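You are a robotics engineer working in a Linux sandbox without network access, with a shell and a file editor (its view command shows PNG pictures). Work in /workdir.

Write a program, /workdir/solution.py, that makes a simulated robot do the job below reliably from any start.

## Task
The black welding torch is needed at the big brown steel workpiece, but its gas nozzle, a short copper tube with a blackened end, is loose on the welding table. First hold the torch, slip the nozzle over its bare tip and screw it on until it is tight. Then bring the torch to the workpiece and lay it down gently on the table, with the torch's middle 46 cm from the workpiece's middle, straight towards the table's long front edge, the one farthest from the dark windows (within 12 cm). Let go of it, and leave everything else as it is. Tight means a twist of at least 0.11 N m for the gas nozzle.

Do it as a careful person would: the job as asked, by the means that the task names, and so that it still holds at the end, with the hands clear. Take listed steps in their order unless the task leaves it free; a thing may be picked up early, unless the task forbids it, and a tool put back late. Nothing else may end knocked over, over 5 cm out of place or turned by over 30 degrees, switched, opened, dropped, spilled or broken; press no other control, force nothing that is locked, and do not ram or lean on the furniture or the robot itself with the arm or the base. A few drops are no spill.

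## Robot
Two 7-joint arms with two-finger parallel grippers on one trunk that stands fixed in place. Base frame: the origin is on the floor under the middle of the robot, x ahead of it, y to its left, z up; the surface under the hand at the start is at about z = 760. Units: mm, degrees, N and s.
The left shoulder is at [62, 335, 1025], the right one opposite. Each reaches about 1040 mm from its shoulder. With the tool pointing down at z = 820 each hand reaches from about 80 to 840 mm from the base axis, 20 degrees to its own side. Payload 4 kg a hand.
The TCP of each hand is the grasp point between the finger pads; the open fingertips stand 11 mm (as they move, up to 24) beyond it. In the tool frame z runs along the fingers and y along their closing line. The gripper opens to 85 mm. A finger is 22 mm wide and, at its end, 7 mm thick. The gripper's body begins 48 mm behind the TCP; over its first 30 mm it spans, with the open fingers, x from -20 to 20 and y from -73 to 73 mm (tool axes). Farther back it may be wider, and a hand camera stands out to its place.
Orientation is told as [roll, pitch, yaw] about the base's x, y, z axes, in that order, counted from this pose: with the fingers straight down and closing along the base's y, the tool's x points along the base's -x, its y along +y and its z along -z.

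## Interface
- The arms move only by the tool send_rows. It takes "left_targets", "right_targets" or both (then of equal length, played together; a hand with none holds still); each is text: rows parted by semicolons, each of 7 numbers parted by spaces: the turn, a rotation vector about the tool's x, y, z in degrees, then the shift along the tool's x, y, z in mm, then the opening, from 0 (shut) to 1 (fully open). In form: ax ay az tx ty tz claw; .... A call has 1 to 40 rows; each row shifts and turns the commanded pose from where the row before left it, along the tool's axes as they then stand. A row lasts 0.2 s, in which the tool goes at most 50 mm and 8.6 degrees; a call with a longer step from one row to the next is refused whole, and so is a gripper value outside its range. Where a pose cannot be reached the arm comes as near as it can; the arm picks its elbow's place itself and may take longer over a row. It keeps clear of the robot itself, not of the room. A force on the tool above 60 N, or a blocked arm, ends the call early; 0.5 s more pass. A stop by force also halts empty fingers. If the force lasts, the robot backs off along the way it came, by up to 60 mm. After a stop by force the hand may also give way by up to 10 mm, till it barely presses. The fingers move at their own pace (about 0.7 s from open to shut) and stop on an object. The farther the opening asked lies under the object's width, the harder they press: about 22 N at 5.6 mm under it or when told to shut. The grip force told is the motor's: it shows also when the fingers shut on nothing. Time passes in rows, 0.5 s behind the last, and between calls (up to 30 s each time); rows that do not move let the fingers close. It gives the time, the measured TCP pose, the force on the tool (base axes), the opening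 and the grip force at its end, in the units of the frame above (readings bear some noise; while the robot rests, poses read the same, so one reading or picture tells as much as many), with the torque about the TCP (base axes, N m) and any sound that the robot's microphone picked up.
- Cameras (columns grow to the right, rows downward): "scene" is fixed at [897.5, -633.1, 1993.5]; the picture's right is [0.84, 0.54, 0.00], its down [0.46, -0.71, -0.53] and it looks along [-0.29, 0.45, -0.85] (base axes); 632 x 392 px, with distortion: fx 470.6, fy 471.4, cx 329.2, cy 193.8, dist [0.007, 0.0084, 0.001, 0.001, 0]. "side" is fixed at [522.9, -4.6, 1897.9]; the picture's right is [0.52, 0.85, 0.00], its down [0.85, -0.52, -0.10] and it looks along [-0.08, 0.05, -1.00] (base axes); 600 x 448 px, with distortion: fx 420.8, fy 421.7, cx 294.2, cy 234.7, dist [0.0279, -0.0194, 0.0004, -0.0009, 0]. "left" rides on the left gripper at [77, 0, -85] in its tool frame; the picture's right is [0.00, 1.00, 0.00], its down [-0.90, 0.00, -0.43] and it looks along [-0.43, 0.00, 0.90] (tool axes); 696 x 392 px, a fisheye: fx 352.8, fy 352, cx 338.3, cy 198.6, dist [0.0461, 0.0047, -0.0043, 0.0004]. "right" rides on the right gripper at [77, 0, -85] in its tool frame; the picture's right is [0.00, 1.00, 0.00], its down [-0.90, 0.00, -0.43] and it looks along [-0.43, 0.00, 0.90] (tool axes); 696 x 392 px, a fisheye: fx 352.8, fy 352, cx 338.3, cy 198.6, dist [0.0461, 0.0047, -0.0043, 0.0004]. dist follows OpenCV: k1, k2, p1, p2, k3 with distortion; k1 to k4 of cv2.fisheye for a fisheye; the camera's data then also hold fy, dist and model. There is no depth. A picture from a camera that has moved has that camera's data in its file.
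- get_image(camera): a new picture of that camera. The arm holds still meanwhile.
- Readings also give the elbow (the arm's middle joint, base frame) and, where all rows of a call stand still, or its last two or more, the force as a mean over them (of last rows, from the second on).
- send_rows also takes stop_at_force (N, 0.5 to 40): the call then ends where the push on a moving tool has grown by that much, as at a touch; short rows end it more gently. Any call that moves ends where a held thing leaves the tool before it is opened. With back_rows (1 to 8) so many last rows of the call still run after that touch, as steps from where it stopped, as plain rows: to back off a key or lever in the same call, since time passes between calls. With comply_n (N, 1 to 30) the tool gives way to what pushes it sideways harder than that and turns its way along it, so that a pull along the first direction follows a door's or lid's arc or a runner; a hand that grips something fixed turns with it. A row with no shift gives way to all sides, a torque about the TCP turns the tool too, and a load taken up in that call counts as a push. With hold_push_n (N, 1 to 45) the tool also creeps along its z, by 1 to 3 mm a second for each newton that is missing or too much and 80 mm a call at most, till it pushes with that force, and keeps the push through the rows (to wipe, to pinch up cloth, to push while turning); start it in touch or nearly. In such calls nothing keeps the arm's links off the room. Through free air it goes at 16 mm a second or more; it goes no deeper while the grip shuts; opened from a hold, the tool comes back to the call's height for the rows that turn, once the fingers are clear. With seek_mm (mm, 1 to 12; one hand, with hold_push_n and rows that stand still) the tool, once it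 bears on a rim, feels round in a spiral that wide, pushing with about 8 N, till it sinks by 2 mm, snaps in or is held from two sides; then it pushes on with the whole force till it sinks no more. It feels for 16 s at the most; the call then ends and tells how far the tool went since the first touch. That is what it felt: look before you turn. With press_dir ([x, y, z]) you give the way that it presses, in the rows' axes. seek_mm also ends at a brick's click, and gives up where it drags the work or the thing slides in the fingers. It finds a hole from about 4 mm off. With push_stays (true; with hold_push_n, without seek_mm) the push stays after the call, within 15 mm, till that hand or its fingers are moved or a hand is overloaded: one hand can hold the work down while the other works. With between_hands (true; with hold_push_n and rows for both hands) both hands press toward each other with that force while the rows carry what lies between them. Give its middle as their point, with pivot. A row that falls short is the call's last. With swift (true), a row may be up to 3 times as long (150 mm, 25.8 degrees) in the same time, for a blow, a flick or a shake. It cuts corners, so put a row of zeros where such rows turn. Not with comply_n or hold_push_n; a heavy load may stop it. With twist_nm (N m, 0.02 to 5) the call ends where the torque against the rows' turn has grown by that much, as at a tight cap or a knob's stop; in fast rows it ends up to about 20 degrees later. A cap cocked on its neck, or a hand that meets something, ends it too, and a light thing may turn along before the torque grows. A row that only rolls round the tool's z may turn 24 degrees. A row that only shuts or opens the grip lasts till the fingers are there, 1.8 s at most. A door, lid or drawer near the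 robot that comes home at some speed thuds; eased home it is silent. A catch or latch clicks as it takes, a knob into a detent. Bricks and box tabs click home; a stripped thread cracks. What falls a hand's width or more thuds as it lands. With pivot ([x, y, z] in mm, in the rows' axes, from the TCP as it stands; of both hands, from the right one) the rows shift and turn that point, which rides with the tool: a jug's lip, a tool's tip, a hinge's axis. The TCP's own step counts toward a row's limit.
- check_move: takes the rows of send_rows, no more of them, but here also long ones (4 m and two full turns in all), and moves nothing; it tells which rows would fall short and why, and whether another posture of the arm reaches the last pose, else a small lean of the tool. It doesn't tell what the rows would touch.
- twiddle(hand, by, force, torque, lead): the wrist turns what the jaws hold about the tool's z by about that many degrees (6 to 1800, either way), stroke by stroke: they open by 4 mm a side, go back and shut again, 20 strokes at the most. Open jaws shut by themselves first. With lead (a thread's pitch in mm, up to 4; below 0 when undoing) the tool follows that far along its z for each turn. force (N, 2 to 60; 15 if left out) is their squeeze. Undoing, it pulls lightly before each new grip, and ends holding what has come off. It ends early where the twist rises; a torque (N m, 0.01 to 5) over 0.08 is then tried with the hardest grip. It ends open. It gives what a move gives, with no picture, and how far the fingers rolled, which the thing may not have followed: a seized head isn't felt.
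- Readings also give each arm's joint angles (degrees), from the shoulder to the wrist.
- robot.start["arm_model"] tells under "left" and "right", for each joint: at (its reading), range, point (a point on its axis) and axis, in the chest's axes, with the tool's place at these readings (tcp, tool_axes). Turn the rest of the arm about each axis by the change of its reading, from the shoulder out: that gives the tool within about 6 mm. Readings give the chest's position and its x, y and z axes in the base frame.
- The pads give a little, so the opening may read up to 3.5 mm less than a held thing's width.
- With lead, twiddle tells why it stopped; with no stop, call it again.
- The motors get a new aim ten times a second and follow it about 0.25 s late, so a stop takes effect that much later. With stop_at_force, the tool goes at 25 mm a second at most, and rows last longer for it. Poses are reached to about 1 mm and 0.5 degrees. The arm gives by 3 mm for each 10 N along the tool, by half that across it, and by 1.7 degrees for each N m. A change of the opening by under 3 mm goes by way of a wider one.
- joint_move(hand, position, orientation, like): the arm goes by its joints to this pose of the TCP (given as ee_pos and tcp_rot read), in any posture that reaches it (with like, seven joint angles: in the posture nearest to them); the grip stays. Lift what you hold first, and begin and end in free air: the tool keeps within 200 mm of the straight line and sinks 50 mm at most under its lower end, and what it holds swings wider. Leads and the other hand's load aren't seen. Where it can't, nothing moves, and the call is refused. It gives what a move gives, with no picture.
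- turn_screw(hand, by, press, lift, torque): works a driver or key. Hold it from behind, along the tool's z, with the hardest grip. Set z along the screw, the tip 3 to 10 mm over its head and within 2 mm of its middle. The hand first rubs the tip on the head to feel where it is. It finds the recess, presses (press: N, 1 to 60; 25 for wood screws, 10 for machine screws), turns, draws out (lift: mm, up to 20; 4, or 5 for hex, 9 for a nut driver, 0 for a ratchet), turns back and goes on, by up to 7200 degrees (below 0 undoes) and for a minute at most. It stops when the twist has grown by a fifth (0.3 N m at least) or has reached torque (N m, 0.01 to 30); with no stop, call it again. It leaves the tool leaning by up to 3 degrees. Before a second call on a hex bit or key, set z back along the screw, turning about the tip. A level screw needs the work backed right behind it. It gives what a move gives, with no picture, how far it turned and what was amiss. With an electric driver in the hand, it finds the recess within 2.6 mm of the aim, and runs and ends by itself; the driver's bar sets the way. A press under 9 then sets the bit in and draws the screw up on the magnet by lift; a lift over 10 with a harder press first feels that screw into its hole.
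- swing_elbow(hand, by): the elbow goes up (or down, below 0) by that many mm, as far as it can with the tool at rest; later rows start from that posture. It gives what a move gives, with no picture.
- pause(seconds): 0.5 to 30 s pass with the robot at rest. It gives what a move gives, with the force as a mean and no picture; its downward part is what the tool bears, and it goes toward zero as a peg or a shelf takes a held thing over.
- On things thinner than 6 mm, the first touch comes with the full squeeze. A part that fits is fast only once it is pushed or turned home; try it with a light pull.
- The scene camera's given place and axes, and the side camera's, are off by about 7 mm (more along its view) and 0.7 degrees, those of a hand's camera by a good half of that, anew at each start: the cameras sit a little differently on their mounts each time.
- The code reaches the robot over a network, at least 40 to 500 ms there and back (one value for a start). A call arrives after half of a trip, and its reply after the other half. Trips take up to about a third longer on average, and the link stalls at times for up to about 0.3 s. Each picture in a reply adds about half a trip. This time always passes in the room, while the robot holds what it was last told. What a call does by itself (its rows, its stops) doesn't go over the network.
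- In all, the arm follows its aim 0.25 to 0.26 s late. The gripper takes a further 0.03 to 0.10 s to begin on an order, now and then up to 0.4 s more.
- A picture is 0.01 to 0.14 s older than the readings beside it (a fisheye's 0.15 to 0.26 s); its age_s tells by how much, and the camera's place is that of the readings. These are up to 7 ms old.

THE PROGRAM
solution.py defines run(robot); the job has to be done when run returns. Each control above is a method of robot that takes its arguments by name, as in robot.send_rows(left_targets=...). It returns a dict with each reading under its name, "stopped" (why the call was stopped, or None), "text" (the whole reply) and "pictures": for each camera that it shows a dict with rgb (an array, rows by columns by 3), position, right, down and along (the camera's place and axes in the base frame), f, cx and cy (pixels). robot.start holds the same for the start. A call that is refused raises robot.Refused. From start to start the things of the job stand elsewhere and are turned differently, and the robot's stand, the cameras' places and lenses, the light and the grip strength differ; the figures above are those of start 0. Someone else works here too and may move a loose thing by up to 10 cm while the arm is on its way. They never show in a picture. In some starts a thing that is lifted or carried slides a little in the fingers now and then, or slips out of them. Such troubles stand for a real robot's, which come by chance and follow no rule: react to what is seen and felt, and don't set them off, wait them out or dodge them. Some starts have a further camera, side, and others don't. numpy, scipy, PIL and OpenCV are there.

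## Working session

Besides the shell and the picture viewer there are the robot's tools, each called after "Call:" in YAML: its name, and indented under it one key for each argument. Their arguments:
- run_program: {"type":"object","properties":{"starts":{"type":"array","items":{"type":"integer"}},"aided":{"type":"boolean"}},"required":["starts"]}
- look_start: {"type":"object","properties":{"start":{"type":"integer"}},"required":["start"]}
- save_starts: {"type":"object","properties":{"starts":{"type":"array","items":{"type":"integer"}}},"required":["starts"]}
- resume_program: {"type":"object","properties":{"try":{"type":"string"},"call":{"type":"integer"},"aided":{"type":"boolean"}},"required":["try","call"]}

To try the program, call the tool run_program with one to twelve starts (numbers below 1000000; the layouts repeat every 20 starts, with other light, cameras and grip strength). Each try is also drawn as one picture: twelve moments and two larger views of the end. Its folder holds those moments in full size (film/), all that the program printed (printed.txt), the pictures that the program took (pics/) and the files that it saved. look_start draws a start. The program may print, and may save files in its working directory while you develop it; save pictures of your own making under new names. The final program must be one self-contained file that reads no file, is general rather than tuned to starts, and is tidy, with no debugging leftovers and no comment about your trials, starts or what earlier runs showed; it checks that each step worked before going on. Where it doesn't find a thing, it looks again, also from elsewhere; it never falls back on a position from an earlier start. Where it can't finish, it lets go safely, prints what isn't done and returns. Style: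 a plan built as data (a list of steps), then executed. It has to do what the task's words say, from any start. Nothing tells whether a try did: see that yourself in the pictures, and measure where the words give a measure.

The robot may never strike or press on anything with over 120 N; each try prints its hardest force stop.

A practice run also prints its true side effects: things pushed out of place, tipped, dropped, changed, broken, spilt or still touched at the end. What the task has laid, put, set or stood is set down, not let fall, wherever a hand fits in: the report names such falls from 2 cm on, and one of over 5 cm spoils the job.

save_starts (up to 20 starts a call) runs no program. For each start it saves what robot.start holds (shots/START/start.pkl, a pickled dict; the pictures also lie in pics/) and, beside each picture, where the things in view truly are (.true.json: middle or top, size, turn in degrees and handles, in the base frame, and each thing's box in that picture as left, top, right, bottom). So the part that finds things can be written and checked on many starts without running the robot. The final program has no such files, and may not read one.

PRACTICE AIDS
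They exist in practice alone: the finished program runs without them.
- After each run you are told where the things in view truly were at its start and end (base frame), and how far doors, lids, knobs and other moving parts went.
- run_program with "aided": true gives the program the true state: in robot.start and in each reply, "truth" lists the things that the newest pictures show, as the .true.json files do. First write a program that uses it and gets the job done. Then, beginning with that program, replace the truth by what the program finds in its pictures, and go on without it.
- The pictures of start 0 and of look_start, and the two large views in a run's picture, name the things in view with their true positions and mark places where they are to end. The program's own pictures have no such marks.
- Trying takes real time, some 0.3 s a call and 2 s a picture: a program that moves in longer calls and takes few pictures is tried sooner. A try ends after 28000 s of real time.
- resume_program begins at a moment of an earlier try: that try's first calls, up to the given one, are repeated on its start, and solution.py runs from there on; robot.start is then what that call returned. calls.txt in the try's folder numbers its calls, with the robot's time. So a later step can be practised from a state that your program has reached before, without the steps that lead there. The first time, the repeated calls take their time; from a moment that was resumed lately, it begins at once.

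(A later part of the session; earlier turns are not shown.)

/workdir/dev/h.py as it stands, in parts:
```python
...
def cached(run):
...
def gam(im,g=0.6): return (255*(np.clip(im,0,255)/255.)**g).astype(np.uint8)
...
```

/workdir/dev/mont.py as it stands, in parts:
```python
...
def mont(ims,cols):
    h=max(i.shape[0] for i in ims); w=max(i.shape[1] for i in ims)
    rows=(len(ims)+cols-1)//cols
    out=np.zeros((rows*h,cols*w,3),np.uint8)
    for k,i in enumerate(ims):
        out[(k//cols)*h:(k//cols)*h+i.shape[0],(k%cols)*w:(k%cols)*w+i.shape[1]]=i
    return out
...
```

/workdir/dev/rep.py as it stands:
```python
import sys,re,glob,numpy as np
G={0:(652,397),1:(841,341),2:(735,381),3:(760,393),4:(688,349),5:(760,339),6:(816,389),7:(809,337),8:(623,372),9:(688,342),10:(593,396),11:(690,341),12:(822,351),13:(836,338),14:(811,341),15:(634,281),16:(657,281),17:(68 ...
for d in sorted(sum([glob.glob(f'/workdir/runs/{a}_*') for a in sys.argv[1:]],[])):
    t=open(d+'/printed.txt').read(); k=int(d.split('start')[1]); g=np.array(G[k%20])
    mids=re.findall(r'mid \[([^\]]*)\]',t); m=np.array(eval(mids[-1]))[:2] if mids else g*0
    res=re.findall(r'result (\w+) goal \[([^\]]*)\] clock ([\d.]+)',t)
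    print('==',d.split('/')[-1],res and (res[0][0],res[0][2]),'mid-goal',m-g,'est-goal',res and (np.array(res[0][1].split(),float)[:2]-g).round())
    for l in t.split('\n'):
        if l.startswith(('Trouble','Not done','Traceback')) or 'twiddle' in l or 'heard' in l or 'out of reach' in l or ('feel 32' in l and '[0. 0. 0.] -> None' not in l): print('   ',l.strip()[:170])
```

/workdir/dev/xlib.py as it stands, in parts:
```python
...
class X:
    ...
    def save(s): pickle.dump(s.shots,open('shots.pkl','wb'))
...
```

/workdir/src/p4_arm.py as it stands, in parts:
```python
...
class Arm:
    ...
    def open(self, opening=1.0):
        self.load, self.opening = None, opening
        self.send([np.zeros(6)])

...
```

Call:
run_program:
  starts: [0,1,13]
  aided: true

```text
start 0: the program ran to its end; ended at 286 s after 111 calls; force stops 0; side effects: none; picture: runs/037_start0/film.png
truly, at the start (base frame, mm): welding torch middle [471.0, -327.0, 771.0], turned -90.0 degrees; welding table top [686.0, -72.0, 760.0], turned -90.0 degrees; torch trigger middle [506.0, -313.0, 774.0], slid to -0.0 (shut 0.0, open 4.0); gas nozzle middle [500.0, -30.0, 793.0], turned -90.0 degrees
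truly, at the end (base frame, mm): welding torch middle [675.0, 348.0, 774.0], turned 154.0 degrees; welding table top [686.0, -72.0, 760.0], turned -90.0 degrees; torch trigger middle [671.0, 311.0, 776.0], slid to -0.0 (shut 0.0, open 4.0); gas nozzle middle [636.0, 519.0, 772.0], turned -30.0 degrees; tee joint test piece middle [320.0, 470.0, 785.0], turned -90.0 degrees
truly, parts that move: torch trigger slides from 0 (shut) to 4 (open) mm: -0 at the start, -0 to -0 on the way, -0 at the end
n left [ 0.21 -0.47  8.89] torch in right [13.05  0.2   4.44] ex [-1.   -0.03  0.02] ey [ 0.   -0.98  0.2 ]
   # find_tip (([469.93, -77.52, 956.05]), ([-0.01,  1.  ,  0.07]))
   # find_held_nozzle (([ 0.68,  0.  , 41.5 ]), ([0., 0., 1.]))
   # feel 32.0 25.0 [0. 0. 0.] -> None [-0.07 -0.13 -0.21]
   # feel 8.7 -5.0 [0. 0. 0.] -> 2.2 [-1.53  3.17 -0.89]
   # feel 2.8 9.5 [0. 0. 0.] -> 5.4 [ 2.94 -2.81 -0.63]
Step: screw the nozzle tight
   # call 67 clock 145.5
   # 69 185.5 twiddle left ['fingers rolled: 364.0', 'strokes: 4', 'stopped: the twist at the wrist rose to the torque asked for'] [470.6, -31.1, 957.4] [0.3, -0.9, -0.1]
Step: pass the torch to the left hand
   # call 71 clock 188.5
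   # pic 78 205.2 right G [[598.0, 5.0, 779.0]] mid [585.0, 107.0, 774.0] noz [514.0, 267.0, 772.0] 95
   # find_torch (([599.01,   4.83, 779.03]), (119.7), 'bend', (-1.0))
Step: lay the torch down at the workpiece
   # call 78 clock 205.2
   # pic 82 216.9 left G [[598.0, 5.0, 779.0]] mid [585.0, 107.0, 774.0] noz [514.0, 267.0, 772.0] 95
   # find_torch (([599.63,   4.16, 778.95]), (119.8), 'bend', (-1.0))
   # pic 85 221.5 left G [[598.0, 5.0, 779.0]] mid [585.0, 107.0, 774.0] noz [514.0, 267.0, 772.0] 95
   # find_torch (([599.13,   4.29, 778.94]), (119.5), 'bend', (-1.0))
   # 89 234.1 send_rows left ["stopped in row 4 (left hand): touch [598.9, 67.6, 821.3] [0.2, -6.5, -11.0]
   # pic 95 244.7 left G [[659.0, 16.0, 779.0]] mid [668.0, 118.0, 774.0] noz [631.0, 289.0, 772.0] 95
   # find_torch (([659.77,  15.53, 778.95]), (107.7), 'bend', (-1.0))
Step: lay the torch down at the workpiece
   # call 95 clock 244.7
   # pic 98 250.2 left G [[659.0, 16.0, 779.0]] mid [668.0, 118.0, 774.0] noz [631.0, 289.0, 772.0] 95
   # find_torch (([660.4 ,  15.06, 778.94]), (107.8), 'bend', (-1.0))
   # pic 101 255.0 left G [[659.0, 16.0, 779.0]] mid [668.0, 118.0, 774.0] noz [631.0, 289.0, 772.0] 95
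   # find_torch (([659.93,  15.22, 778.95]), (107.6), 'bend', (-1.0))
   # 105 276.3 send_rows left ["stopped in row 13 (left hand): touch [650.5, 302.1, 826.3] [-0.7, -6.1, -10.4]
   # pic 111 285.7 left G [[668.0, 246.0, 779.0]] mid [675.0, 348.0, 774.0] noz [636.0, 519.0, 772.0] 95
   # find_torch (([668.78, 245.77, 778.92]), (108.4), 'bend', (-1.0))
   # result True goal [668.63 401.23 760.5 ] clock 285.7 calls 111
   # calib left [-1.85 -0.53  2.97 -0.24 -0.05 -0.59] [596.92 105.38  -0.04 760.42]
   # calib right [-4.71  2.49  0.15 -0.08 -0.13  0.07] [596.98 105.72  -0.05 760.53]

start 1: the program ran to its end; ended at 496 s after 213 calls; force stops 0; side effects: none; picture: runs/037_start1/film.png
truly, at the start (base frame, mm): welding torch middle [521.0, -277.0, 771.0], turned -90.0 degrees; welding table top [736.0, -22.0, 760.0], turned -90.0 degrees; torch trigger middle [556.0, -263.0, 774.0], slid to -0.0 (shut 0.0, open 4.0); gas nozzle middle [550.0, 20.0, 793.0], turned -90.0 degrees
truly, at the end (base frame, mm): welding torch middle [788.0, 342.0, 774.0], turned 153.0 degrees; welding table top [736.0, -22.0, 760.0], turned -90.0 degrees; torch trigger middle [784.0, 304.0, 776.0], slid to -0.0 (shut 0.0, open 4.0); gas nozzle middle [753.0, 513.0, 772.0], turned -28.0 degrees
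truly, parts that move: torch trigger slides from 0 (shut) to 4 (open) mm: -0 at the start, -0 to -0 on the way, -0 at the end
0.08] torch in right [16.62 -0.5   6.03] ex [-1.   -0.02  0.  ] ey [-0.   -0.98  0.21]
   # find_tip (([469.43, -77.72, 958.39]), ([-0.01,  1.  ,  0.08]))
   # find_held_nozzle (([-0.23,  0.  , 43.31]), ([0.05, 0.  , 1.  ]))
   # feel 32.0 25.0 [0. 0. 0.] -> None [-0.22  0.05 -0.05]
   # feel 8.2 -5.0 [0. 0. 0.] -> 3.0 [ 1.33  1.63 -0.05]
   # feel 3.6 10.3 [0. 0. 0.] -> 7.5 [ 0.86 -2.67 -2.18]
Step: screw the nozzle tight
   # call 169 clock 356.5
   # 171 397.7 twiddle left ['fingers rolled: 338.0', 'strokes: 4', 'stopped: the twist at the wrist rose to the torque asked for'] [468.0, -31.3, 959.7] [-0.5, 0.2, -0.2]
Step: pass the torch to the left hand
   # call 173 clock 400.4
   # pic 180 417.2 right G [[592.0, 10.0, 779.0]] mid [582.0, 112.0, 774.0] noz [515.0, 274.0, 772.0] 95
   # find_torch (([592.84,   9.33, 778.83]), (118.5), 'bend', (-1.0))
Step: lay the torch down at the workpiece
   # call 180 clock 417.2
   # pic 184 428.4 left G [[592.0, 10.0, 779.0]] mid [582.0, 112.0, 774.0] noz [515.0, 274.0, 772.0] 95
   # find_torch (([593.03,   9.02, 778.83]), (118.5), 'bend', (-1.0))
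   # pic 187 432.3 left G [[592.0, 10.0, 779.0]] mid [582.0, 112.0, 774.0] noz [515.0, 274.0, 772.0] 95
   # find_torch (([592.57,   9.57, 778.84]), (118.1), 'bend', (-1.0))
   # 191 447.1 send_rows left ["stopped in row 6 (left hand): touch [636.3, 120.2, 824.6] [0.1, -8.2, -10.5]
   # 193 452.9 send_rows left ["stopped in row 19 (left hand): touch [737.5, 114.7, 790.7] [-0.4, -3.2, -5.9]
   # pic 197 457.2 left G [[745.0, 86.0, 779.0]] mid [753.0, 188.0, 774.0] noz [716.0, 359.0, 772.0] 95
   # find_torch (([745.1 ,  85.92, 778.83]), (108.0), 'bend', (-1.0))
Step: lay the torch down at the workpiece
   # call 197 clock 457.2
   # pic 200 462.6 left G [[745.0, 86.0, 779.0]] mid [753.0, 188.0, 774.0] noz [716.0, 359.0, 772.0] 95
   # find_torch (([744.53,  85.27, 778.82]), (107.5), 'bend', (-1.0))
   # pic 203 467.5 left G [[745.0, 86.0, 779.0]] mid [753.0, 188.0, 774.0] noz [716.0, 359.0, 772.0] 95
   # find_torch (([746.16,  85.55, 778.83]), (107.4), 'bend', (-1.0))
   # pic 213 495.6 left G [[780.0, 240.0, 779.0]] mid [788.0, 342.0, 774.0] noz [753.0, 513.0, 772.0] 95
   # find_torch (([779.76, 239.39, 778.82]), (107.2), 'bend', (-1.0))
   # result True goal [832.97 341.63 760.08] clock 495.6 calls 213
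   # calib left [-1.41  2.21 -4.66  0.31 -0.82  0.27] [494.47 104.72  -0.05 760.32]
   # calib right [-2.49  2.93 -7.9  -0.12  0.01  0.3 ] [494.55 104.77  -0.06 760.33]

start 13: the program ran to its end; ended at 408 s after 211 calls; force stops 0; side effects: none; picture: runs/037_start13/film.png
truly, at the start (base frame, mm): welding torch middle [521.0, -327.0, 771.0], turned -90.0 degrees; welding table top [736.0, -72.0, 760.0], turned -90.0 degrees; gas nozzle middle [550.0, -30.0, 793.0], turned -90.0 degrees; torch trigger middle [556.0, -313.0, 774.0], slid to -0.0 (shut 0.0, open 4.0); tee joint test piece middle [370.0, 470.0, 785.0], turned -90.0 degrees
truly, at the end (base frame, mm): welding torch middle [729.0, 120.0, 774.0], turned 158.0 degrees; welding table top [736.0, -72.0, 760.0], turned -90.0 degrees; torch trigger middle [729.0, 82.0, 776.0], slid to -0.0 (shut 0.0, open 4.0); tee joint test piece middle [370.0, 470.0, 785.0], turned -90.0 degrees; gas nozzle middle [678.0, 287.0, 772.0], turned 0.0 degrees
truly, parts that move: torch trigger slides from 0 (shut) to 4 (open) mm: -0 at the start, -0 to -0 on the way, -0 at the end

   # pic 173 352.7 right G [[730.0, 18.0, 779.0]] mid [729.0, 120.0, 774.0] noz [678.0, 287.0, 772.0] 95
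   # find_torch (([729.81,  19.51, 778.73]), (112.4), 'bend', (-1.0))
Trouble: the torch is out of the right hand's reach
Step: pass the torch to the left hand
   # call 175 clock 355.7
   # pic 178 357.6 right G [[730.0, 18.0, 779.0]] mid [729.0, 120.0, 774.0] noz [678.0, 287.0, 772.0] 95
   # find_torch None
Trouble: the torch is not where it was seen
Step: find the torch
   # call 180 clock 359.8
   # pic 184 368.6 left G [[730.0, 18.0, 779.0]] mid [729.0, 120.0, 774.0] noz [678.0, 287.0, 772.0] 95
   # find_torch None
   # pic 187 376.3 left G [[730.0, 18.0, 779.0]] mid [729.0, 120.0, 774.0] noz [678.0, 287.0, 772.0] 95
   # find_torch (([728.79,  17.95, 778.7 ]), (112.0), 'bend', (-1.0))
Step: pass the torch to the left hand
   # call 187 clock 376.3
   # pic 191 387.6 right G [[730.0, 18.0, 779.0]] mid [729.0, 120.0, 774.0] noz [678.0, 287.0, 772.0] 95
   # find_torch (([731.08,  15.76, 778.7 ]), (112.6), 'bend', (-1.0))
Trouble: the torch is out of the right hand's reach
Step: pass the torch to the left hand
   # call 193 clock 390.7
   # pic 196 392.6 right G [[730.0, 18.0, 779.0]] mid [729.0, 120.0, 774.0] noz [678.0, 287.0, 772.0] 95
   # find_torch (([730.84,  16.13, 778.7 ]), (112.6), 'bend', (-1.0))
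Trouble: the torch is out of the right hand's reach
Step: pass the torch to the left hand
   # call 198 clock 395.8
   # pic 201 397.8 right G [[730.0, 18.0, 779.0]] mid [729.0, 120.0, 774.0] noz [678.0, 287.0, 772.0] 95
   # find_torch (([730.79,  16.23, 778.7 ]), (112.7), 'bend', (-1.0))
Trouble: the torch is out of the right hand's reach
Step: pass the torch to the left hand
   # call 203 clock 401.1
   # pic 206 403.1 right G [[730.0, 18.0, 779.0]] mid [729.0, 120.0, 774.0] noz [678.0, 287.0, 772.0] 95
   # find_torch (([730.4 ,  17.62, 778.7 ]), (112.5), 'bend', (-1.0))
Trouble: the torch is out of the right hand's reach
Step: pass the torch to the left hand
   # call 208 clock 405.9
   # pic 211 407.9 right G [[730.0, 18.0, 779.0]] mid [729.0, 120.0, 774.0] noz [678.0, 287.0, 772.0] 95
   # find_torch (([731.12,  15.42, 778.7 ]), (112.7), 'bend', (-1.0))
Trouble: the torch is out of the right hand's reach
   # result False goal [820.4  339.89 759.65] clock 407.9 calls 211
   # calib left [ 1.02 -0.17  1.57  0.1  -0.01  0.11] [545.39 105.72  -0.02 760.2 ]
   # calib right [-4.2   1.05  1.14 -0.08 -0.05 -0.12] [545.39 105.72  -0.02 760.2 ]
```

```bash
cd /workdir && python3 dev/rep.py 037 | uniq -c | cut -c1-200; grep -n "touch" runs/037_start13/printed.txt | cut -c1-150; awk '$1>=86 && $1<=110' runs/037_start0/log.txt | grep send_rows | cut -c1-150
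```

```text
      1 == 037_start0 ('True', '285.7') mid-goal [ 23. -49.] est-goal [17.  4.]
      1     # 69 185.5 twiddle left ['fingers rolled: 364.0', 'strokes: 4', 'stopped: the twist at the wrist rose to the torque asked for'] [470.6, -31.1, 957.4] [0.3, -0.9, -0.1]
      1 == 037_start1 ('True', '495.6') mid-goal [-53.   1.] est-goal [-8.  1.]
      1     Trouble: the nozzle sits badly in the fingers
      1     # 49 113.7 joint_move left ['heard: thud, thud', 'stopped (left hand): the held thing left the tool [367.2, 54.0, 933.8] [-0.4, 0.8, -0.3]
      1     Trouble while freeing the hands: the nozzle slipped out of the left hand
      1     Trouble: the nozzle slipped out of the left hand
      1     # 78 179.2 send_rows left ['heard: thud'] [390.7, 115.0, 911.5] [-0.2, -0.6, -1.1]
      1     Trouble: the nozzle slipped out of the left hand
      1     Trouble: the torch slipped out of the right hand
      1     # 171 397.7 twiddle left ['fingers rolled: 338.0', 'strokes: 4', 'stopped: the twist at the wrist rose to the torque asked for'] [468.0, -31.3, 959.7] [-0.5, 0.2, -0.2]
      1 == 037_start13 ('False', '407.9') mid-goal [-107. -218.] est-goal [-16.   2.]
      1     # 19 38.9 joint_move left ['heard: thud', 'stopped (left hand): the held thing left the tool [459.0, 182.3, 974.6] [-0.3, 0.9, 1.1]
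      1     Trouble: the nozzle slipped out of the left hand
      1     # 100 225.0 twiddle left ['fingers rolled: 338.0', 'strokes: 4', 'stopped: the twist at the wrist rose to the torque asked for'] [471.6, -29.1, 948.5] [-0.1, -0.2, -0.2]
      3     Trouble: the torch is out of the right hand's reach
      1     Trouble: the torch is not where it was seen
      4     Trouble: the torch is out of the right hand's reach
      1     Trouble: the torch is not where it was seen
      5     Trouble: the torch is out of the right hand's reach
29:   # 37 74.7 send_rows left ["stopped in row 7 (left hand): touch [572.0, 96.4, 796.0] [-0.6, -0.2, 1.0]
68:   # 120 273.7 send_rows left ["stopped in row 4 (left hand): touch [618.4, 69.1, 822.5] [0.7, -6.6, -9.5]
86 227.1 send_rows left p[590.5, 19.9, 782.6] r[0.1, -0.1, 119.7] F[-0.8, -0.3, 0.7] T[0.0, -0.02, -0.01] w68.9,85.3 J[29.9, 56.1, -0.6, 66.1, 0.5, 57
87 228.9 send_rows left p[590.8, 18.8, 782.9] r[0.1, 0.0, 119.7] F[-0.03, -1.76, -0.02] T[0.14, 0.0, 0.08] w37.6,85.3 J[30.0, 56.1, -0.6, 65.9, 0.5, 5
88 230.2 send_rows left p[591.2, 17.1, 820.5] r[0.2, 0.1, 119.8] F[0.3, -4.2, -9.2] T[-0.08, -0.05, 0.09] w37.1,85.3 J[29.9, 53.4, -0.8, 64.2, 0.5, 62
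89 234.1 send_rows left p[598.9, 67.6, 821.3] r[0.7, 0.7, 114.5] F[0.2, -6.5, -11.0] T[-0.12, -0.05, 0.02] w36.7,85.3 J[23.8, 51.2, -3.1, 69.2, 1.8, 5
90 235.8 send_rows left p[648.6, 39.8, 835.4] r[-0.3, -0.1, 106.3] F[0.1, -1.3, -9.7] T[-0.15, -0.07, 0.37] w36.7,85.3 J[24.7, 58.4, -4.2, 50.4, 4.1, 
91 239.4 send_rows left p[654.1, 34.8, 785.6] r[-0.3, -0.8, 106.2] F[0.2, -0.2, -5.1] T[0.2, -0.06, 0.51] w37.3,85.3 J[25.3, 63.2, -3.8, 49.5, 4.5, 67
92 241.4 send_rows left p[653.7, 34.9, 786.2] r[-0.3, -0.8, 106.3] F[0.14, -0.52, -1.57] T[-0.02, 0.01, 0.05] w85.4,85.3 J[25.3, 63.0, -3.8, 49.7, 4.5
93 243.4 send_rows left p[653.7, 34.6, 908.1] r[0.0, -0.1, 105.3] F[0.1, -0.1, -0.3] T[-0.01, -0.03, -0.02] w85.0,85.3 J[24.9, 56.9, -4.9, 40.2, 4.2, 
99 253.8 send_rows left p[653.8, 29.6, 839.7] r[0.3, 0.4, 107.8] F[0.1, -0.2, 0.8] T[-0.04, 0.06, 0.0] w85.1,85.3 J[31.8, 59.9, 15.5, 46.9, -14.3, 74.
102 260.9 send_rows left p[654.5, 30.3, 781.2] r[0.1, -0.4, 107.8] F[-0.6, 0.2, 0.0] T[0.01, -0.02, -0.05] w68.9,85.3 J[32.0, 63.9, 14.9, 49.3, -14.1,
103 262.3 send_rows left p[654.7, 30.0, 783.1] r[0.0, -0.2, 107.8] F[0.56, 0.03, 1.66] T[-0.05, 0.0, -0.01] w37.5,85.3 J[32.0, 63.7, 14.9, 49.4, -14.1
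104 263.6 send_rows left p[643.6, 32.5, 819.2] r[0.4, -0.3, 107.9] F[0.3, -4.8, -10.1] T[-0.08, -0.05, 0.19] w37.0,85.3 J[33.0, 59.8, 16.4, 51.2, -15.
105 276.3 send_rows left p[650.5, 302.1, 826.3] r[0.9, 0.9, 104.9] F[-0.7, -6.1, -10.4] T[-0.11, -0.07, 0.11] w36.5,85.3 J[8.9, 50.3, 14.0, 70.6, -13.
106 277.5 send_rows left p[652.8, 270.4, 835.5] r[-0.3, -0.2, 105.4] F[0.2, -3.0, -10.3] T[-0.22, -0.08, 0.22] w36.5,85.3 J[13.1, 49.8, 14.7, 70.0, -1
107 280.9 send_rows left p[656.8, 269.4, 788.1] r[-0.7, -0.7, 105.6] F[0.9, -2.7, -5.5] T[0.17, -0.08, 0.35] w37.2,85.3 J[13.1, 53.7, 14.0, 71.4, -12.
108 282.7 send_rows left p[657.1, 269.3, 787.8] r[-0.6, -0.4, 105.5] F[0.17, -0.21, -1.39] T[-0.01, 0.01, -0.03] w85.2,85.3 J[12.8, 53.8, 13.7, 71.2, 
109 284.4 send_rows left p[658.7, 271.7, 910.4] r[-0.7, -0.4, 105.5] F[-0.1, 0.5, -0.4] T[-0.01, 0.03, -0.03] w85.2,85.3 J[12.2, 45.8, 13.9, 63.2, -9.
```

```bash
cd /workdir && grep -v "find_torch\|find_nozzle\|# call" runs/037_start1/printed.txt | sed 's/G \[\[.*\]\] mid \[[^]]*\]//; s/torch in right.*//' | cut -c1-150 | sed -n '8,75p'; cat > dev/l6.py <<'E'
exec(open('/workdir/dev/h.py').read())
from PIL import Image
V=cached(sys.argv[1]); ims=[]
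for n in map(int,sys.argv[2:]):
    ims.append(cv2.resize(gam(V[n].rgb)[90:392,190:490],None,fx=1.5,fy=1.5,interpolation=cv2.INTER_CUBIC))
Image.fromarray(mont(ims,3)).save('/workdir/dev/a.png')
E
python3 dev/l6.py 037_start1 35 38 41
```

```text
   # pic 12 31.2 left  noz [550.0, 20.0, 793.0] 0
   # pic 15 34.4 left  noz [550.0, 20.0, 793.0] 0
Step: hold the torch
   # pic 22 54.7 right  noz [468.0, 144.0, 977.0] 89
   # pic 25 58.3 right  noz [468.0, 144.0, 977.0] 89
Step: slip the nozzle over the tip
   # pic 32 73.1 left  noz [462.0, 50.0, 966.0] 83 
   # pic 35 77.8 left  noz [465.0, 53.0, 972.0] 83 
   # find_tip (([467.  , -77.04, 955.67]), ([-0.02,  1.  ,  0.08]))
   # pic 38 82.8 left  noz [468.0, 23.0, 968.0] 87 
   # find_tip (([467.15, -75.87, 955.39]), ([-0.01,  1.  ,  0.08]))
   # pic 41 87.1 left  noz [470.0, 24.0, 963.0] 86 
   # find_tip (([466.9 , -75.38, 955.53]), ([-0.01,  1.  ,  0.08]))
   # find_held_nozzle None
Trouble: the nozzle sits badly in the fingers
   # pic 47 102.2 right  noz [467.0, 24.0, 963.0] 86
   # 49 113.7 joint_move left ['heard: thud, thud', 'stopped (left hand): the held thing left the tool [367.2, 54.0, 933.8] [-0.4, 0.8, -0.3]
Trouble while freeing the hands: the nozzle slipped out of the left hand
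Step: find the nozzle
   # pic 55 132.2 left  noz [383.0, 68.0, 771.0] 90
Step: stand the nozzle up
   # pic 58 140.7 left  noz [383.0, 68.0, 771.0] 90
   # pic 61 143.9 left  noz [383.0, 68.0, 771.0] 90
Trouble: the nozzle slipped out of the left hand
Step: find the nozzle
   # pic 69 160.4 left  noz [389.0, 116.0, 771.0] 90
Step: stand the nozzle up
   # pic 72 168.9 left  noz [389.0, 116.0, 771.0] 90
   # pic 75 172.3 left  noz [389.0, 116.0, 771.0] 90
   # 78 179.2 send_rows left ['heard: thud'] [390.7, 115.0, 911.5] [-0.2, -0.6, -1.1]
Trouble: the nozzle slipped out of the left hand
Step: find the nozzle
   # pic 83 189.1 left  noz [298.0, 161.0, 771.0] 90
Step: stand the nozzle up
   # pic 86 197.9 left  noz [298.0, 161.0, 771.0] 90
   # pic 89 201.1 left  noz [298.0, 161.0, 771.0] 90
Step: take the nozzle
   # pic 101 230.7 left  noz [570.0, 80.0, 793.0] 0
   # pic 104 234.6 left  noz [570.0, 80.0, 793.0] 0
Step: hold the torch
   # pic 111 254.3 right  noz [469.0, 183.0, 979.0] 91 noz in left [-1.31  0.05 10.21]
   # pic 114 257.8 right  noz [469.0, 183.0, 979.0] 91 noz in left [-1.31  0.05 10.21]
   # 117 265.5 send_rows right ['stopped in row 8 (right hand): the held thing left the tool [605.6, -249.6, 919.7] [-0.2, 0.5, 2.9]
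Trouble: the torch slipped out of the right hand
Step: find the torch
   # pic 121 273.1 right  noz [469.0, 183.0, 979.0] 91 noz in left [-1.31  0.05 10.21]
Step: hold the torch
   # pic 124 280.1 right  noz [469.0, 183.0, 979.0] 91 noz in left [-1.31  0.05 10.21]
   # pic 127 283.4 right  noz [469.0, 183.0, 979.0] 91 noz in left [-1.31  0.05 10.21]
Step: slip the nozzle over the tip
   # pic 134 298.1 left  noz [464.0, 89.0, 972.0] 85 noz in left [-2.34 -0.04 10.5 ] 
   # pic 137 303.6 left  noz [466.0, 91.0, 980.0] 83 noz in left [-1.7   0.34  9.99] 
   # find_tip (([469.12, -78.85, 958.68]), ([-0.01,  1.  ,  0.08]))
   # pic 140 308.3 left  noz [468.0, 60.0, 970.0] 85 noz in left [-1.56 -0.15 10.56] 
   # find_tip (([469.49, -77.83, 958.35]), ([-0.01,  1.  ,  0.08]))
   # pic 143 312.5 left  noz [467.0, 61.0, 970.0] 85 noz in left [ 0.78 -0.3  10.08] 
   # find_tip (([469.43, -77.72, 958.39]), ([-0.01,  1.  ,  0.08]))
   # find_held_nozzle (([-0.23,  0.  , 43.31]), ([0.05, 0.  , 1.  ]))
   # feel 32.0 25.0 [0. 0. 0.] -> None [-0.22  0.05 -0.05]
   # feel 8.2 -5.0 [0. 0. 0.] -> 3.0 [ 1.33  1.63 -0.05]
   # feel 3.6 10.3 [0. 0. 0.] -> 7.5 [ 0.86 -2.67 -2.18]
Step: screw the nozzle tight
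   # 171 397.7 twiddle left ['fingers rolled: 338.0', 'strokes: 4', 'stopped: the twist at the wrist rose to the torque asked for'] [468.0, -31.3, 959
Step: pass the torch to the left hand
   # pic 180 417.2 right  noz [515.0, 274.0, 772.0] 95
Step: lay the torch down at the workpiece
   # pic 184 428.4 left  noz [515.0, 274.0, 772.0] 95
   # pic 187 432.3 left  noz [515.0, 274.0, 772.0] 95
```

View /workdir/dev/a.png

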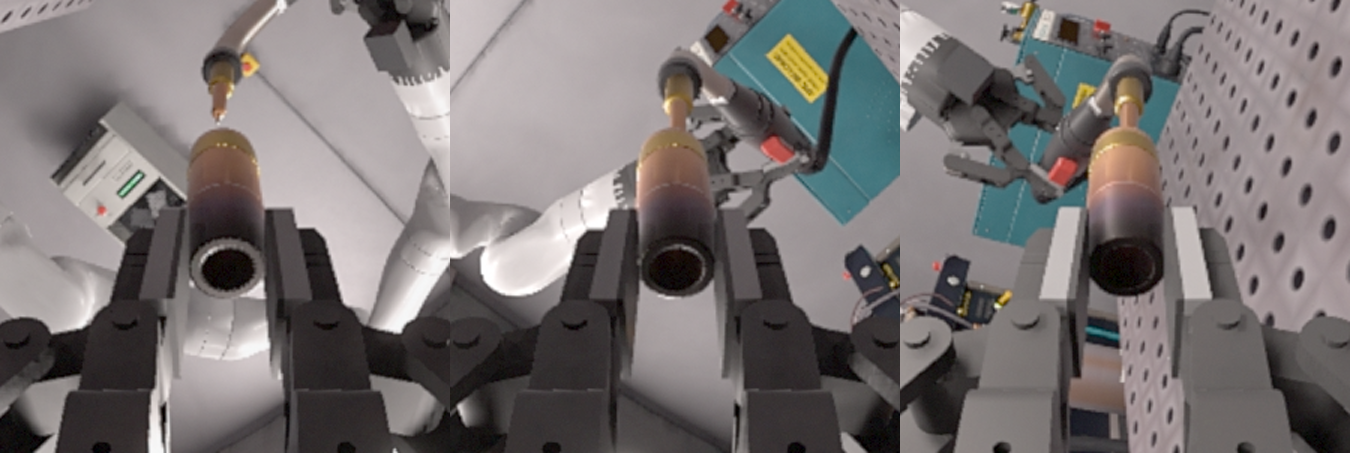

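```bash
cd /workdir && ls && wc -l src/* && cat build.sh && cat src/p1_base.py src/p2_cam.py
```

```text
build.sh
dev
pics
runs
shots
solution.py
src
src_v1
start0
  124 src/p1_base.py
  175 src/p2_cam.py
  224 src/p3_find.py
  171 src/p4_arm.py
  478 src/p5_job.py
   81 src/p9_dev.py
 1253 total
#!/bin/bash
# usage: build.sh [final | extra dev files]
cd /workdir
if [ "$1" = final ]; then cat src/p[1-5]_*.py > solution.py; else cat src/p[1-5]_*.py src/p9_dev.py "$@" > solution.py; fi
python3 -c "import ast;ast.parse(open('solution.py').read())"
"""Screw the gas nozzle onto the welding torch, then lay the torch down at the workpiece.

The left hand takes the nozzle and the right hand holds the torch out to it. The right hand then
passes the torch over by way of the table, and the left hand brings it to its place. All things
are found with the hand cameras, whose mounts are calibrated on the table's grid of holes.
Units: mm, degrees, N and N m; positions are in the robot's base frame unless noted.
"""
from collections import namedtuple

import cv2
import numpy as np
from scipy.optimize import least_squares
from scipy.spatial.transform import Rotation

# Shapes of round parts, as (from, to, radius at from, radius at to) along their axes.
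HANDLE = [(-95, -30, 13.0, 17.0), (-30, 93, 18.5, 18.5), (93, 112, 16.0, 16.0), (112, 150, 15.0, 10.0)]
BARE_TIP = [(0, 31, 5.6, 5.6), (31, 63, 3.1, 2.5)]                       # from the torch's collar on
FITTED_NOZZLE = [(2, 46, 11.4, 11.4)]                                    # its copper, from the collar on

# The rings seen on the nozzle, as (distance from the mouth, radius, kind, half of the arc in view).
NOZZLE_RINGS = [(-0.3, 11.3, "edge", 60), (3.8, 11.4, "edge", 60), (15, 11.4, "edge", 60),
                (41.5, 11.3, "line", 60), (66, 9.3, "edge", 175), (66, 6.2, "edge", 175)]

# The torch's own axes: x along the handle to the neck, y to the side of the trigger and the bend.
HANDLE_RADIUS = 18.5
TRIGGER_AT = 60.0
TORCH_MIDDLE = np.array([94.7, 37.5, 0.0])
COLLAR = np.array([246.0, 32.5, 0.0])
TIP_WAY = np.array([1.0, 1.0, 0.0]) / np.sqrt(2)
TORCH_GRIP = 16.0          # along the handle: near the balance point, and clear of the trigger
TORCH_LEAN = 11.5          # a lying torch is rolled until its tip is on the table
THREAD_START, BRASS_END, WIRE_END = 4.0, 31.0, 74.0
NOZZLE_RADIUS, NOZZLE_LENGTH, NOZZLE_GRIP = 11.4, 66.0, 41.0

HOLE_PITCH, HOLE_RADIUS, HOLE_CHAMFER = 50.8, 8.0, 1.2
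TABLE_HEIGHT_GUESS = 760.0
WEB_WIDTH, WEB_SETBACK = 345.0, 150.0      # the workpiece's upright plate, behind its front edge
WEB_OFFSET = 30.0                          # the web's middle is this far left of the workpiece's

X, Y, Z = np.eye(3)


class Trouble(Exception):
    """A step did not have the effect that it should have."""


# ---------------------------------------------------------------------------------------------
# Geometry

def unit(vector):
    vector = np.asarray(vector, float)
    return vector / np.linalg.norm(vector)


def turn(axis, degrees):
    return Rotation.from_rotvec(unit(axis) * np.radians(degrees)).as_matrix()


def turn_between(start, end):
    """The rotation vector from one orientation to another, in degrees about the first one's axes."""
    return np.degrees(Rotation.from_matrix(start.T @ end).as_rotvec())


def heading(degrees):
    return turn(Z, degrees) @ X


def bearing(vector):
    return np.degrees(np.arctan2(vector[1], vector[0]))


def level(vector):
    return np.array([vector[0], vector[1], 0.0])


def at_height(point, height):
    return level(point) + height * Z


def tool_axes(along, camera_side):
    """The tool's orientation with its fingers along one direction and its camera toward another."""
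    z = unit(along)
    x = unit(camera_side - z * np.dot(camera_side, z))
    return np.column_stack([x, np.cross(z, x), z])


def facing(degrees, lean=0.0):
    """Fingers down with the camera looking toward a bearing, and leaning that way if asked."""
    return tool_axes(-Z, -heading(degrees)) @ turn(Y, -lean)


def torch_axes(ahead, toward_bend, lean):
    """The torch's orientation with its handle level and its bend raised by an angle."""
    side = np.cross(Z, ahead)
    bend = unit(side * np.sign(side @ toward_bend) + Z * np.tan(np.radians(lean)))
    return np.column_stack([ahead, bend, np.cross(ahead, bend)])


def to_axes(roll_pitch_yaw):
    return Rotation.from_euler("xyz", roll_pitch_yaw, degrees=True).as_matrix() @ facing(0)


def to_angles(axes):
    return Rotation.from_matrix(axes @ facing(0).T).as_euler("xyz", degrees=True)


def outline_gap(eye, rays, origin, axis, shape):
    """How far each ray passes outside a round part's outline; below zero where it hits the part."""
    cos = rays @ axis
    sin = np.sqrt(np.maximum(1 - cos * cos, 1e-6))
    offset = eye - origin
    across = np.cross(axis, rays) @ offset / sin
    along = (offset @ axis - cos * (rays @ offset)) / sin ** 2
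    squash = np.maximum(abs(cos), 0.15)
    gap = np.full(len(rays), np.inf)
    for start, end, first, last in shape:
        nearest = np.clip(along, start, end)
        radius = first + (last - first) * (nearest - start) / (end - start)
        beyond = (along - nearest) * sin / squash
        distance = np.hypot(beyond, across) + 1e-9
        gap = np.minimum(gap, (distance - radius) * distance / (np.hypot(beyond / squash, across) + 1e-9))
    return gap


# ---------------------------------------------------------------------------------------------
# Cameras

class Camera:
    """A hand's fisheye camera, with its mount and the table as calibrated from the holes it saw."""

    def __init__(self, picture, tcp, axes):
        self.focal = np.array([picture["f"], picture["fy"]])
        self.centre = np.array([picture["cx"], picture["cy"]])
        self.dist = np.asarray(picture["dist"], float)
        given = np.column_stack([picture["right"], picture["down"], picture["along"]])
        self.given_place = axes.T @ (np.asarray(picture["position"]) - tcp)
        self.given_axes = Rotation.from_matrix(axes.T @ given).as_matrix()
        rows, columns = np.indices(picture["rgb"].shape[:2])
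        self.pixel_rays = self.rays(np.stack([columns, rows], axis=-1))
        self.mount_error = np.zeros(6)
        self.grid = None                      # a hole's x and y, the rows' bearing, the table's height
        self.guide = None                     # a camera whose grid this one takes over
        self.table_colour = None
        self.sightings = []

    @property
    def table_height(self):
        return TABLE_HEIGHT_GUESS if self.grid is None else self.grid[3]

    def mount(self):
        tilt = Rotation.from_rotvec(np.radians(self.mount_error[3:])).as_matrix()
        return self.given_place + self.mount_error[:3], self.given_axes @ tilt

    def stretch(self, angle):
        return 1 + sum(k * angle ** (2 * i + 2) for i, k in enumerate(self.dist[:4]))

    def rays(self, pixels):
        flat = (np.asarray(pixels, float) - self.centre) / self.focal
        radius = angle = np.linalg.norm(flat, axis=-1, keepdims=True) + 1e-12
        for _ in range(8):
            angle = radius / self.stretch(angle)
        return np.concatenate([flat * np.sin(angle) / radius, np.cos(angle)], axis=-1)

    def pixels(self, points):
        radius = np.linalg.norm(points[..., :2], axis=-1, keepdims=True) + 1e-9
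        angle = np.arctan2(radius, points[..., 2:])
        return points[..., :2] * angle * self.stretch(angle) / radius * self.focal + self.centre

    def off_grid(self, points):
        """The offsets of points on the table from their nearest holes."""
        local = (points[..., :2] - self.grid[:2]) @ turn(Z, self.grid[2])[:2, :2]
        return (local + HOLE_PITCH / 2) % HOLE_PITCH - HOLE_PITCH / 2

    def learn(self, view):
        """Add the holes in a view to those seen before, and fit the mount and the grid to them all."""
        if self.guide:
            self.grid = self.guide.grid
        holes = view.holes()
        if len(holes) < (5 if self.sightings else 12):
            return
        if self.grid is None:
            self.grid = self.rough_grid(view, holes)
        if not self.sightings:
            between = view.on_plane(holes, self.table_height) + heading(self.grid[2]) * HOLE_PITCH / 2
            self.table_colour = np.nanmedian(view.sample(view.rgb, between), axis=0)
        self.sightings.append((view, holes))

        def misfit(values):
            self.mount_error = values[:6]
            self.grid = self.grid if self.guide else values[6:]
            errors = [self.off_grid(seen.on_plane(pixels, self.table_height - HOLE_CHAMFER)).ravel()
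                      * min(1, np.sqrt(25 / len(pixels))) for seen, pixels in self.sightings]
            return np.concatenate(errors + [values[:3] * 0.03, values[3:6] * 0.3])

        values = self.mount_error if self.guide else np.r_[self.mount_error, self.grid]
        for scale in (4.0, 0.4):
            values = least_squares(misfit, values, loss="cauchy", f_scale=scale, max_nfev=30).x
        misfit(values)

    @staticmethod
    def rough_grid(view, holes):
        points = view.on_plane(holes, TABLE_HEIGHT_GUESS)
        steps = points[:, None] - points[None]
        lengths = np.linalg.norm(steps, axis=-1) + 1e6 * np.eye(len(points))
        steps = steps[np.arange(len(points)), lengths.argmin(axis=1)]
        angle = np.degrees(np.angle(np.exp(4j * np.arctan2(steps[:, 1], steps[:, 0])).sum())) / 4
        eye = view.pose()[0]
        height = eye[2] - (eye[2] - TABLE_HEIGHT_GUESS) * HOLE_PITCH / np.median(lengths.min(axis=1))
        points = view.on_plane(holes, height)
        nearest = points[np.linalg.norm(points - np.median(points, axis=0), axis=1).argmin()]
        return np.array([nearest[0], nearest[1], angle, height])


class View:
    """One picture from a hand's camera, with the hand's pose and opening at that time."""

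    def __init__(self, camera, rgb, tcp, axes, width):
        self.camera, self.rgb = camera, rgb.astype(np.float32)
        self.tcp, self.axes, self.width = tcp, axes, width

    def pose(self):
        place, axes = self.camera.mount()
        return self.tcp + self.axes @ place, self.axes @ axes

    def rays(self):
        return self.camera.pixel_rays @ self.pose()[1].T

    def on_plane(self, pixels, height):
        """Where the rays through some pixels, or through all if None, meet a level plane."""
        eye, axes = self.pose()
        rays = self.rays() if pixels is None else self.camera.rays(pixels) @ axes.T
        return eye + rays * (height - eye[2]) / np.minimum(rays[..., 2:], -1e-3)

    def sample(self, image, points):
        """An image's values where some points appear in it; NaN outside the picture."""
        eye, axes = self.pose()
        pixels = self.camera.pixels((points - eye) @ axes).astype(np.float32)
        flat = pixels.reshape(-1, pixels.shape[-2], 2)
        values = cv2.remap(np.float32(image), flat[..., 0], flat[..., 1], cv2.INTER_LINEAR,
                           borderValue=(np.nan,) * 3)
        return values.reshape(points.shape[:-1] + image.shape[2:])

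    def hidden(self):
        """The pixels that the gripper, and a nozzle between its shut fingers, may cover."""
        place, axes = self.camera.mount()
        x, y, z = np.moveaxis(self.camera.pixel_rays @ axes.T, -1, 0)
        inner, reach = (self.width / 2 - 4, 16) if self.width > 70 else (0, NOZZLE_GRIP + 6)
        enter, leave = ((side - place[0]) / np.minimum(x, -1e-3) for side in (14, -14))
        meet = np.maximum(enter, inner / (abs(y) + 1e-9))
        return (place[2] + z * enter < -35) | ((meet < leave) & (place[2] + z * meet < reach))

    def balanced(self):
        """The colours, scaled so that the table is about 1 in each."""
        return self.rgb / self.camera.table_colour

    def warmth(self):
        """High on copper, brass and rust, about 0 on the table."""
        red, _, blue = np.moveaxis(self.balanced(), -1, 0)
        return (red - blue) / (red + blue + 0.2)

    def redness(self):
        red, green, blue = np.moveaxis(self.balanced(), -1, 0)
        return (red - np.maximum(green, blue) - abs(green - blue)) / (red + 0.2)

    def shade(self):
        """The blue light in each pixel as a share of that of the bright surface around it."""
        blue = self.rgb[..., 2]
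        small = cv2.medianBlur(cv2.resize(blue, None, fx=0.25, fy=0.25, interpolation=cv2.INTER_AREA), 5)
        small = cv2.morphologyEx(cv2.medianBlur(small, 5), cv2.MORPH_CLOSE, np.ones((41, 41)))
        return blue / (cv2.resize(cv2.blur(small, (9, 9)), blue.shape[::-1]) + 1)

    def things(self):
        """1 where something covers the table, 0 on the table, NaN on holes and the gripper."""
        mask = np.clip((0.72 - self.shade()) / 0.4, 0, 1)
        offsets = self.camera.off_grid(self.on_plane(None, self.camera.table_height))
        mask[(np.linalg.norm(offsets, axis=-1) < HOLE_RADIUS + 2) | self.hidden()] = np.nan
        return mask

    def holes(self):
        """The pixels at the middles of the table's holes."""
        height = self.camera.table_height
        usable = ~self.hidden() & (self.rays()[..., 2] < -0.6)
        usable[[0, -1]] = usable[:, [0, -1]] = False
        contours, _ = cv2.findContours(np.uint8(self.shade() < 0.48), cv2.RETR_LIST, cv2.CHAIN_APPROX_NONE)
        middles = []
        for contour in (contour[:, 0] for contour in contours if len(contour) >= 16):
            if not usable[contour[:, 1], contour[:, 0]].all():
                continue
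            rim = self.on_plane(contour, height)[:, :2]
            mean = rim.mean(axis=0)
            terms = np.c_[2 * (rim - mean), np.ones(len(rim))]
            middle = mean + np.linalg.lstsq(terms, ((rim - mean) ** 2).sum(axis=1), rcond=None)[0][:2]
            radii = np.linalg.norm(rim - middle, axis=1)
            if abs(radii.mean() - HOLE_RADIUS) < 2 and radii.std() < 0.6:
                middles.append([*middle, height])
        eye, axes = self.pose()
        return self.camera.pixels((np.reshape(middles, (-1, 3)) - eye) @ axes)
```

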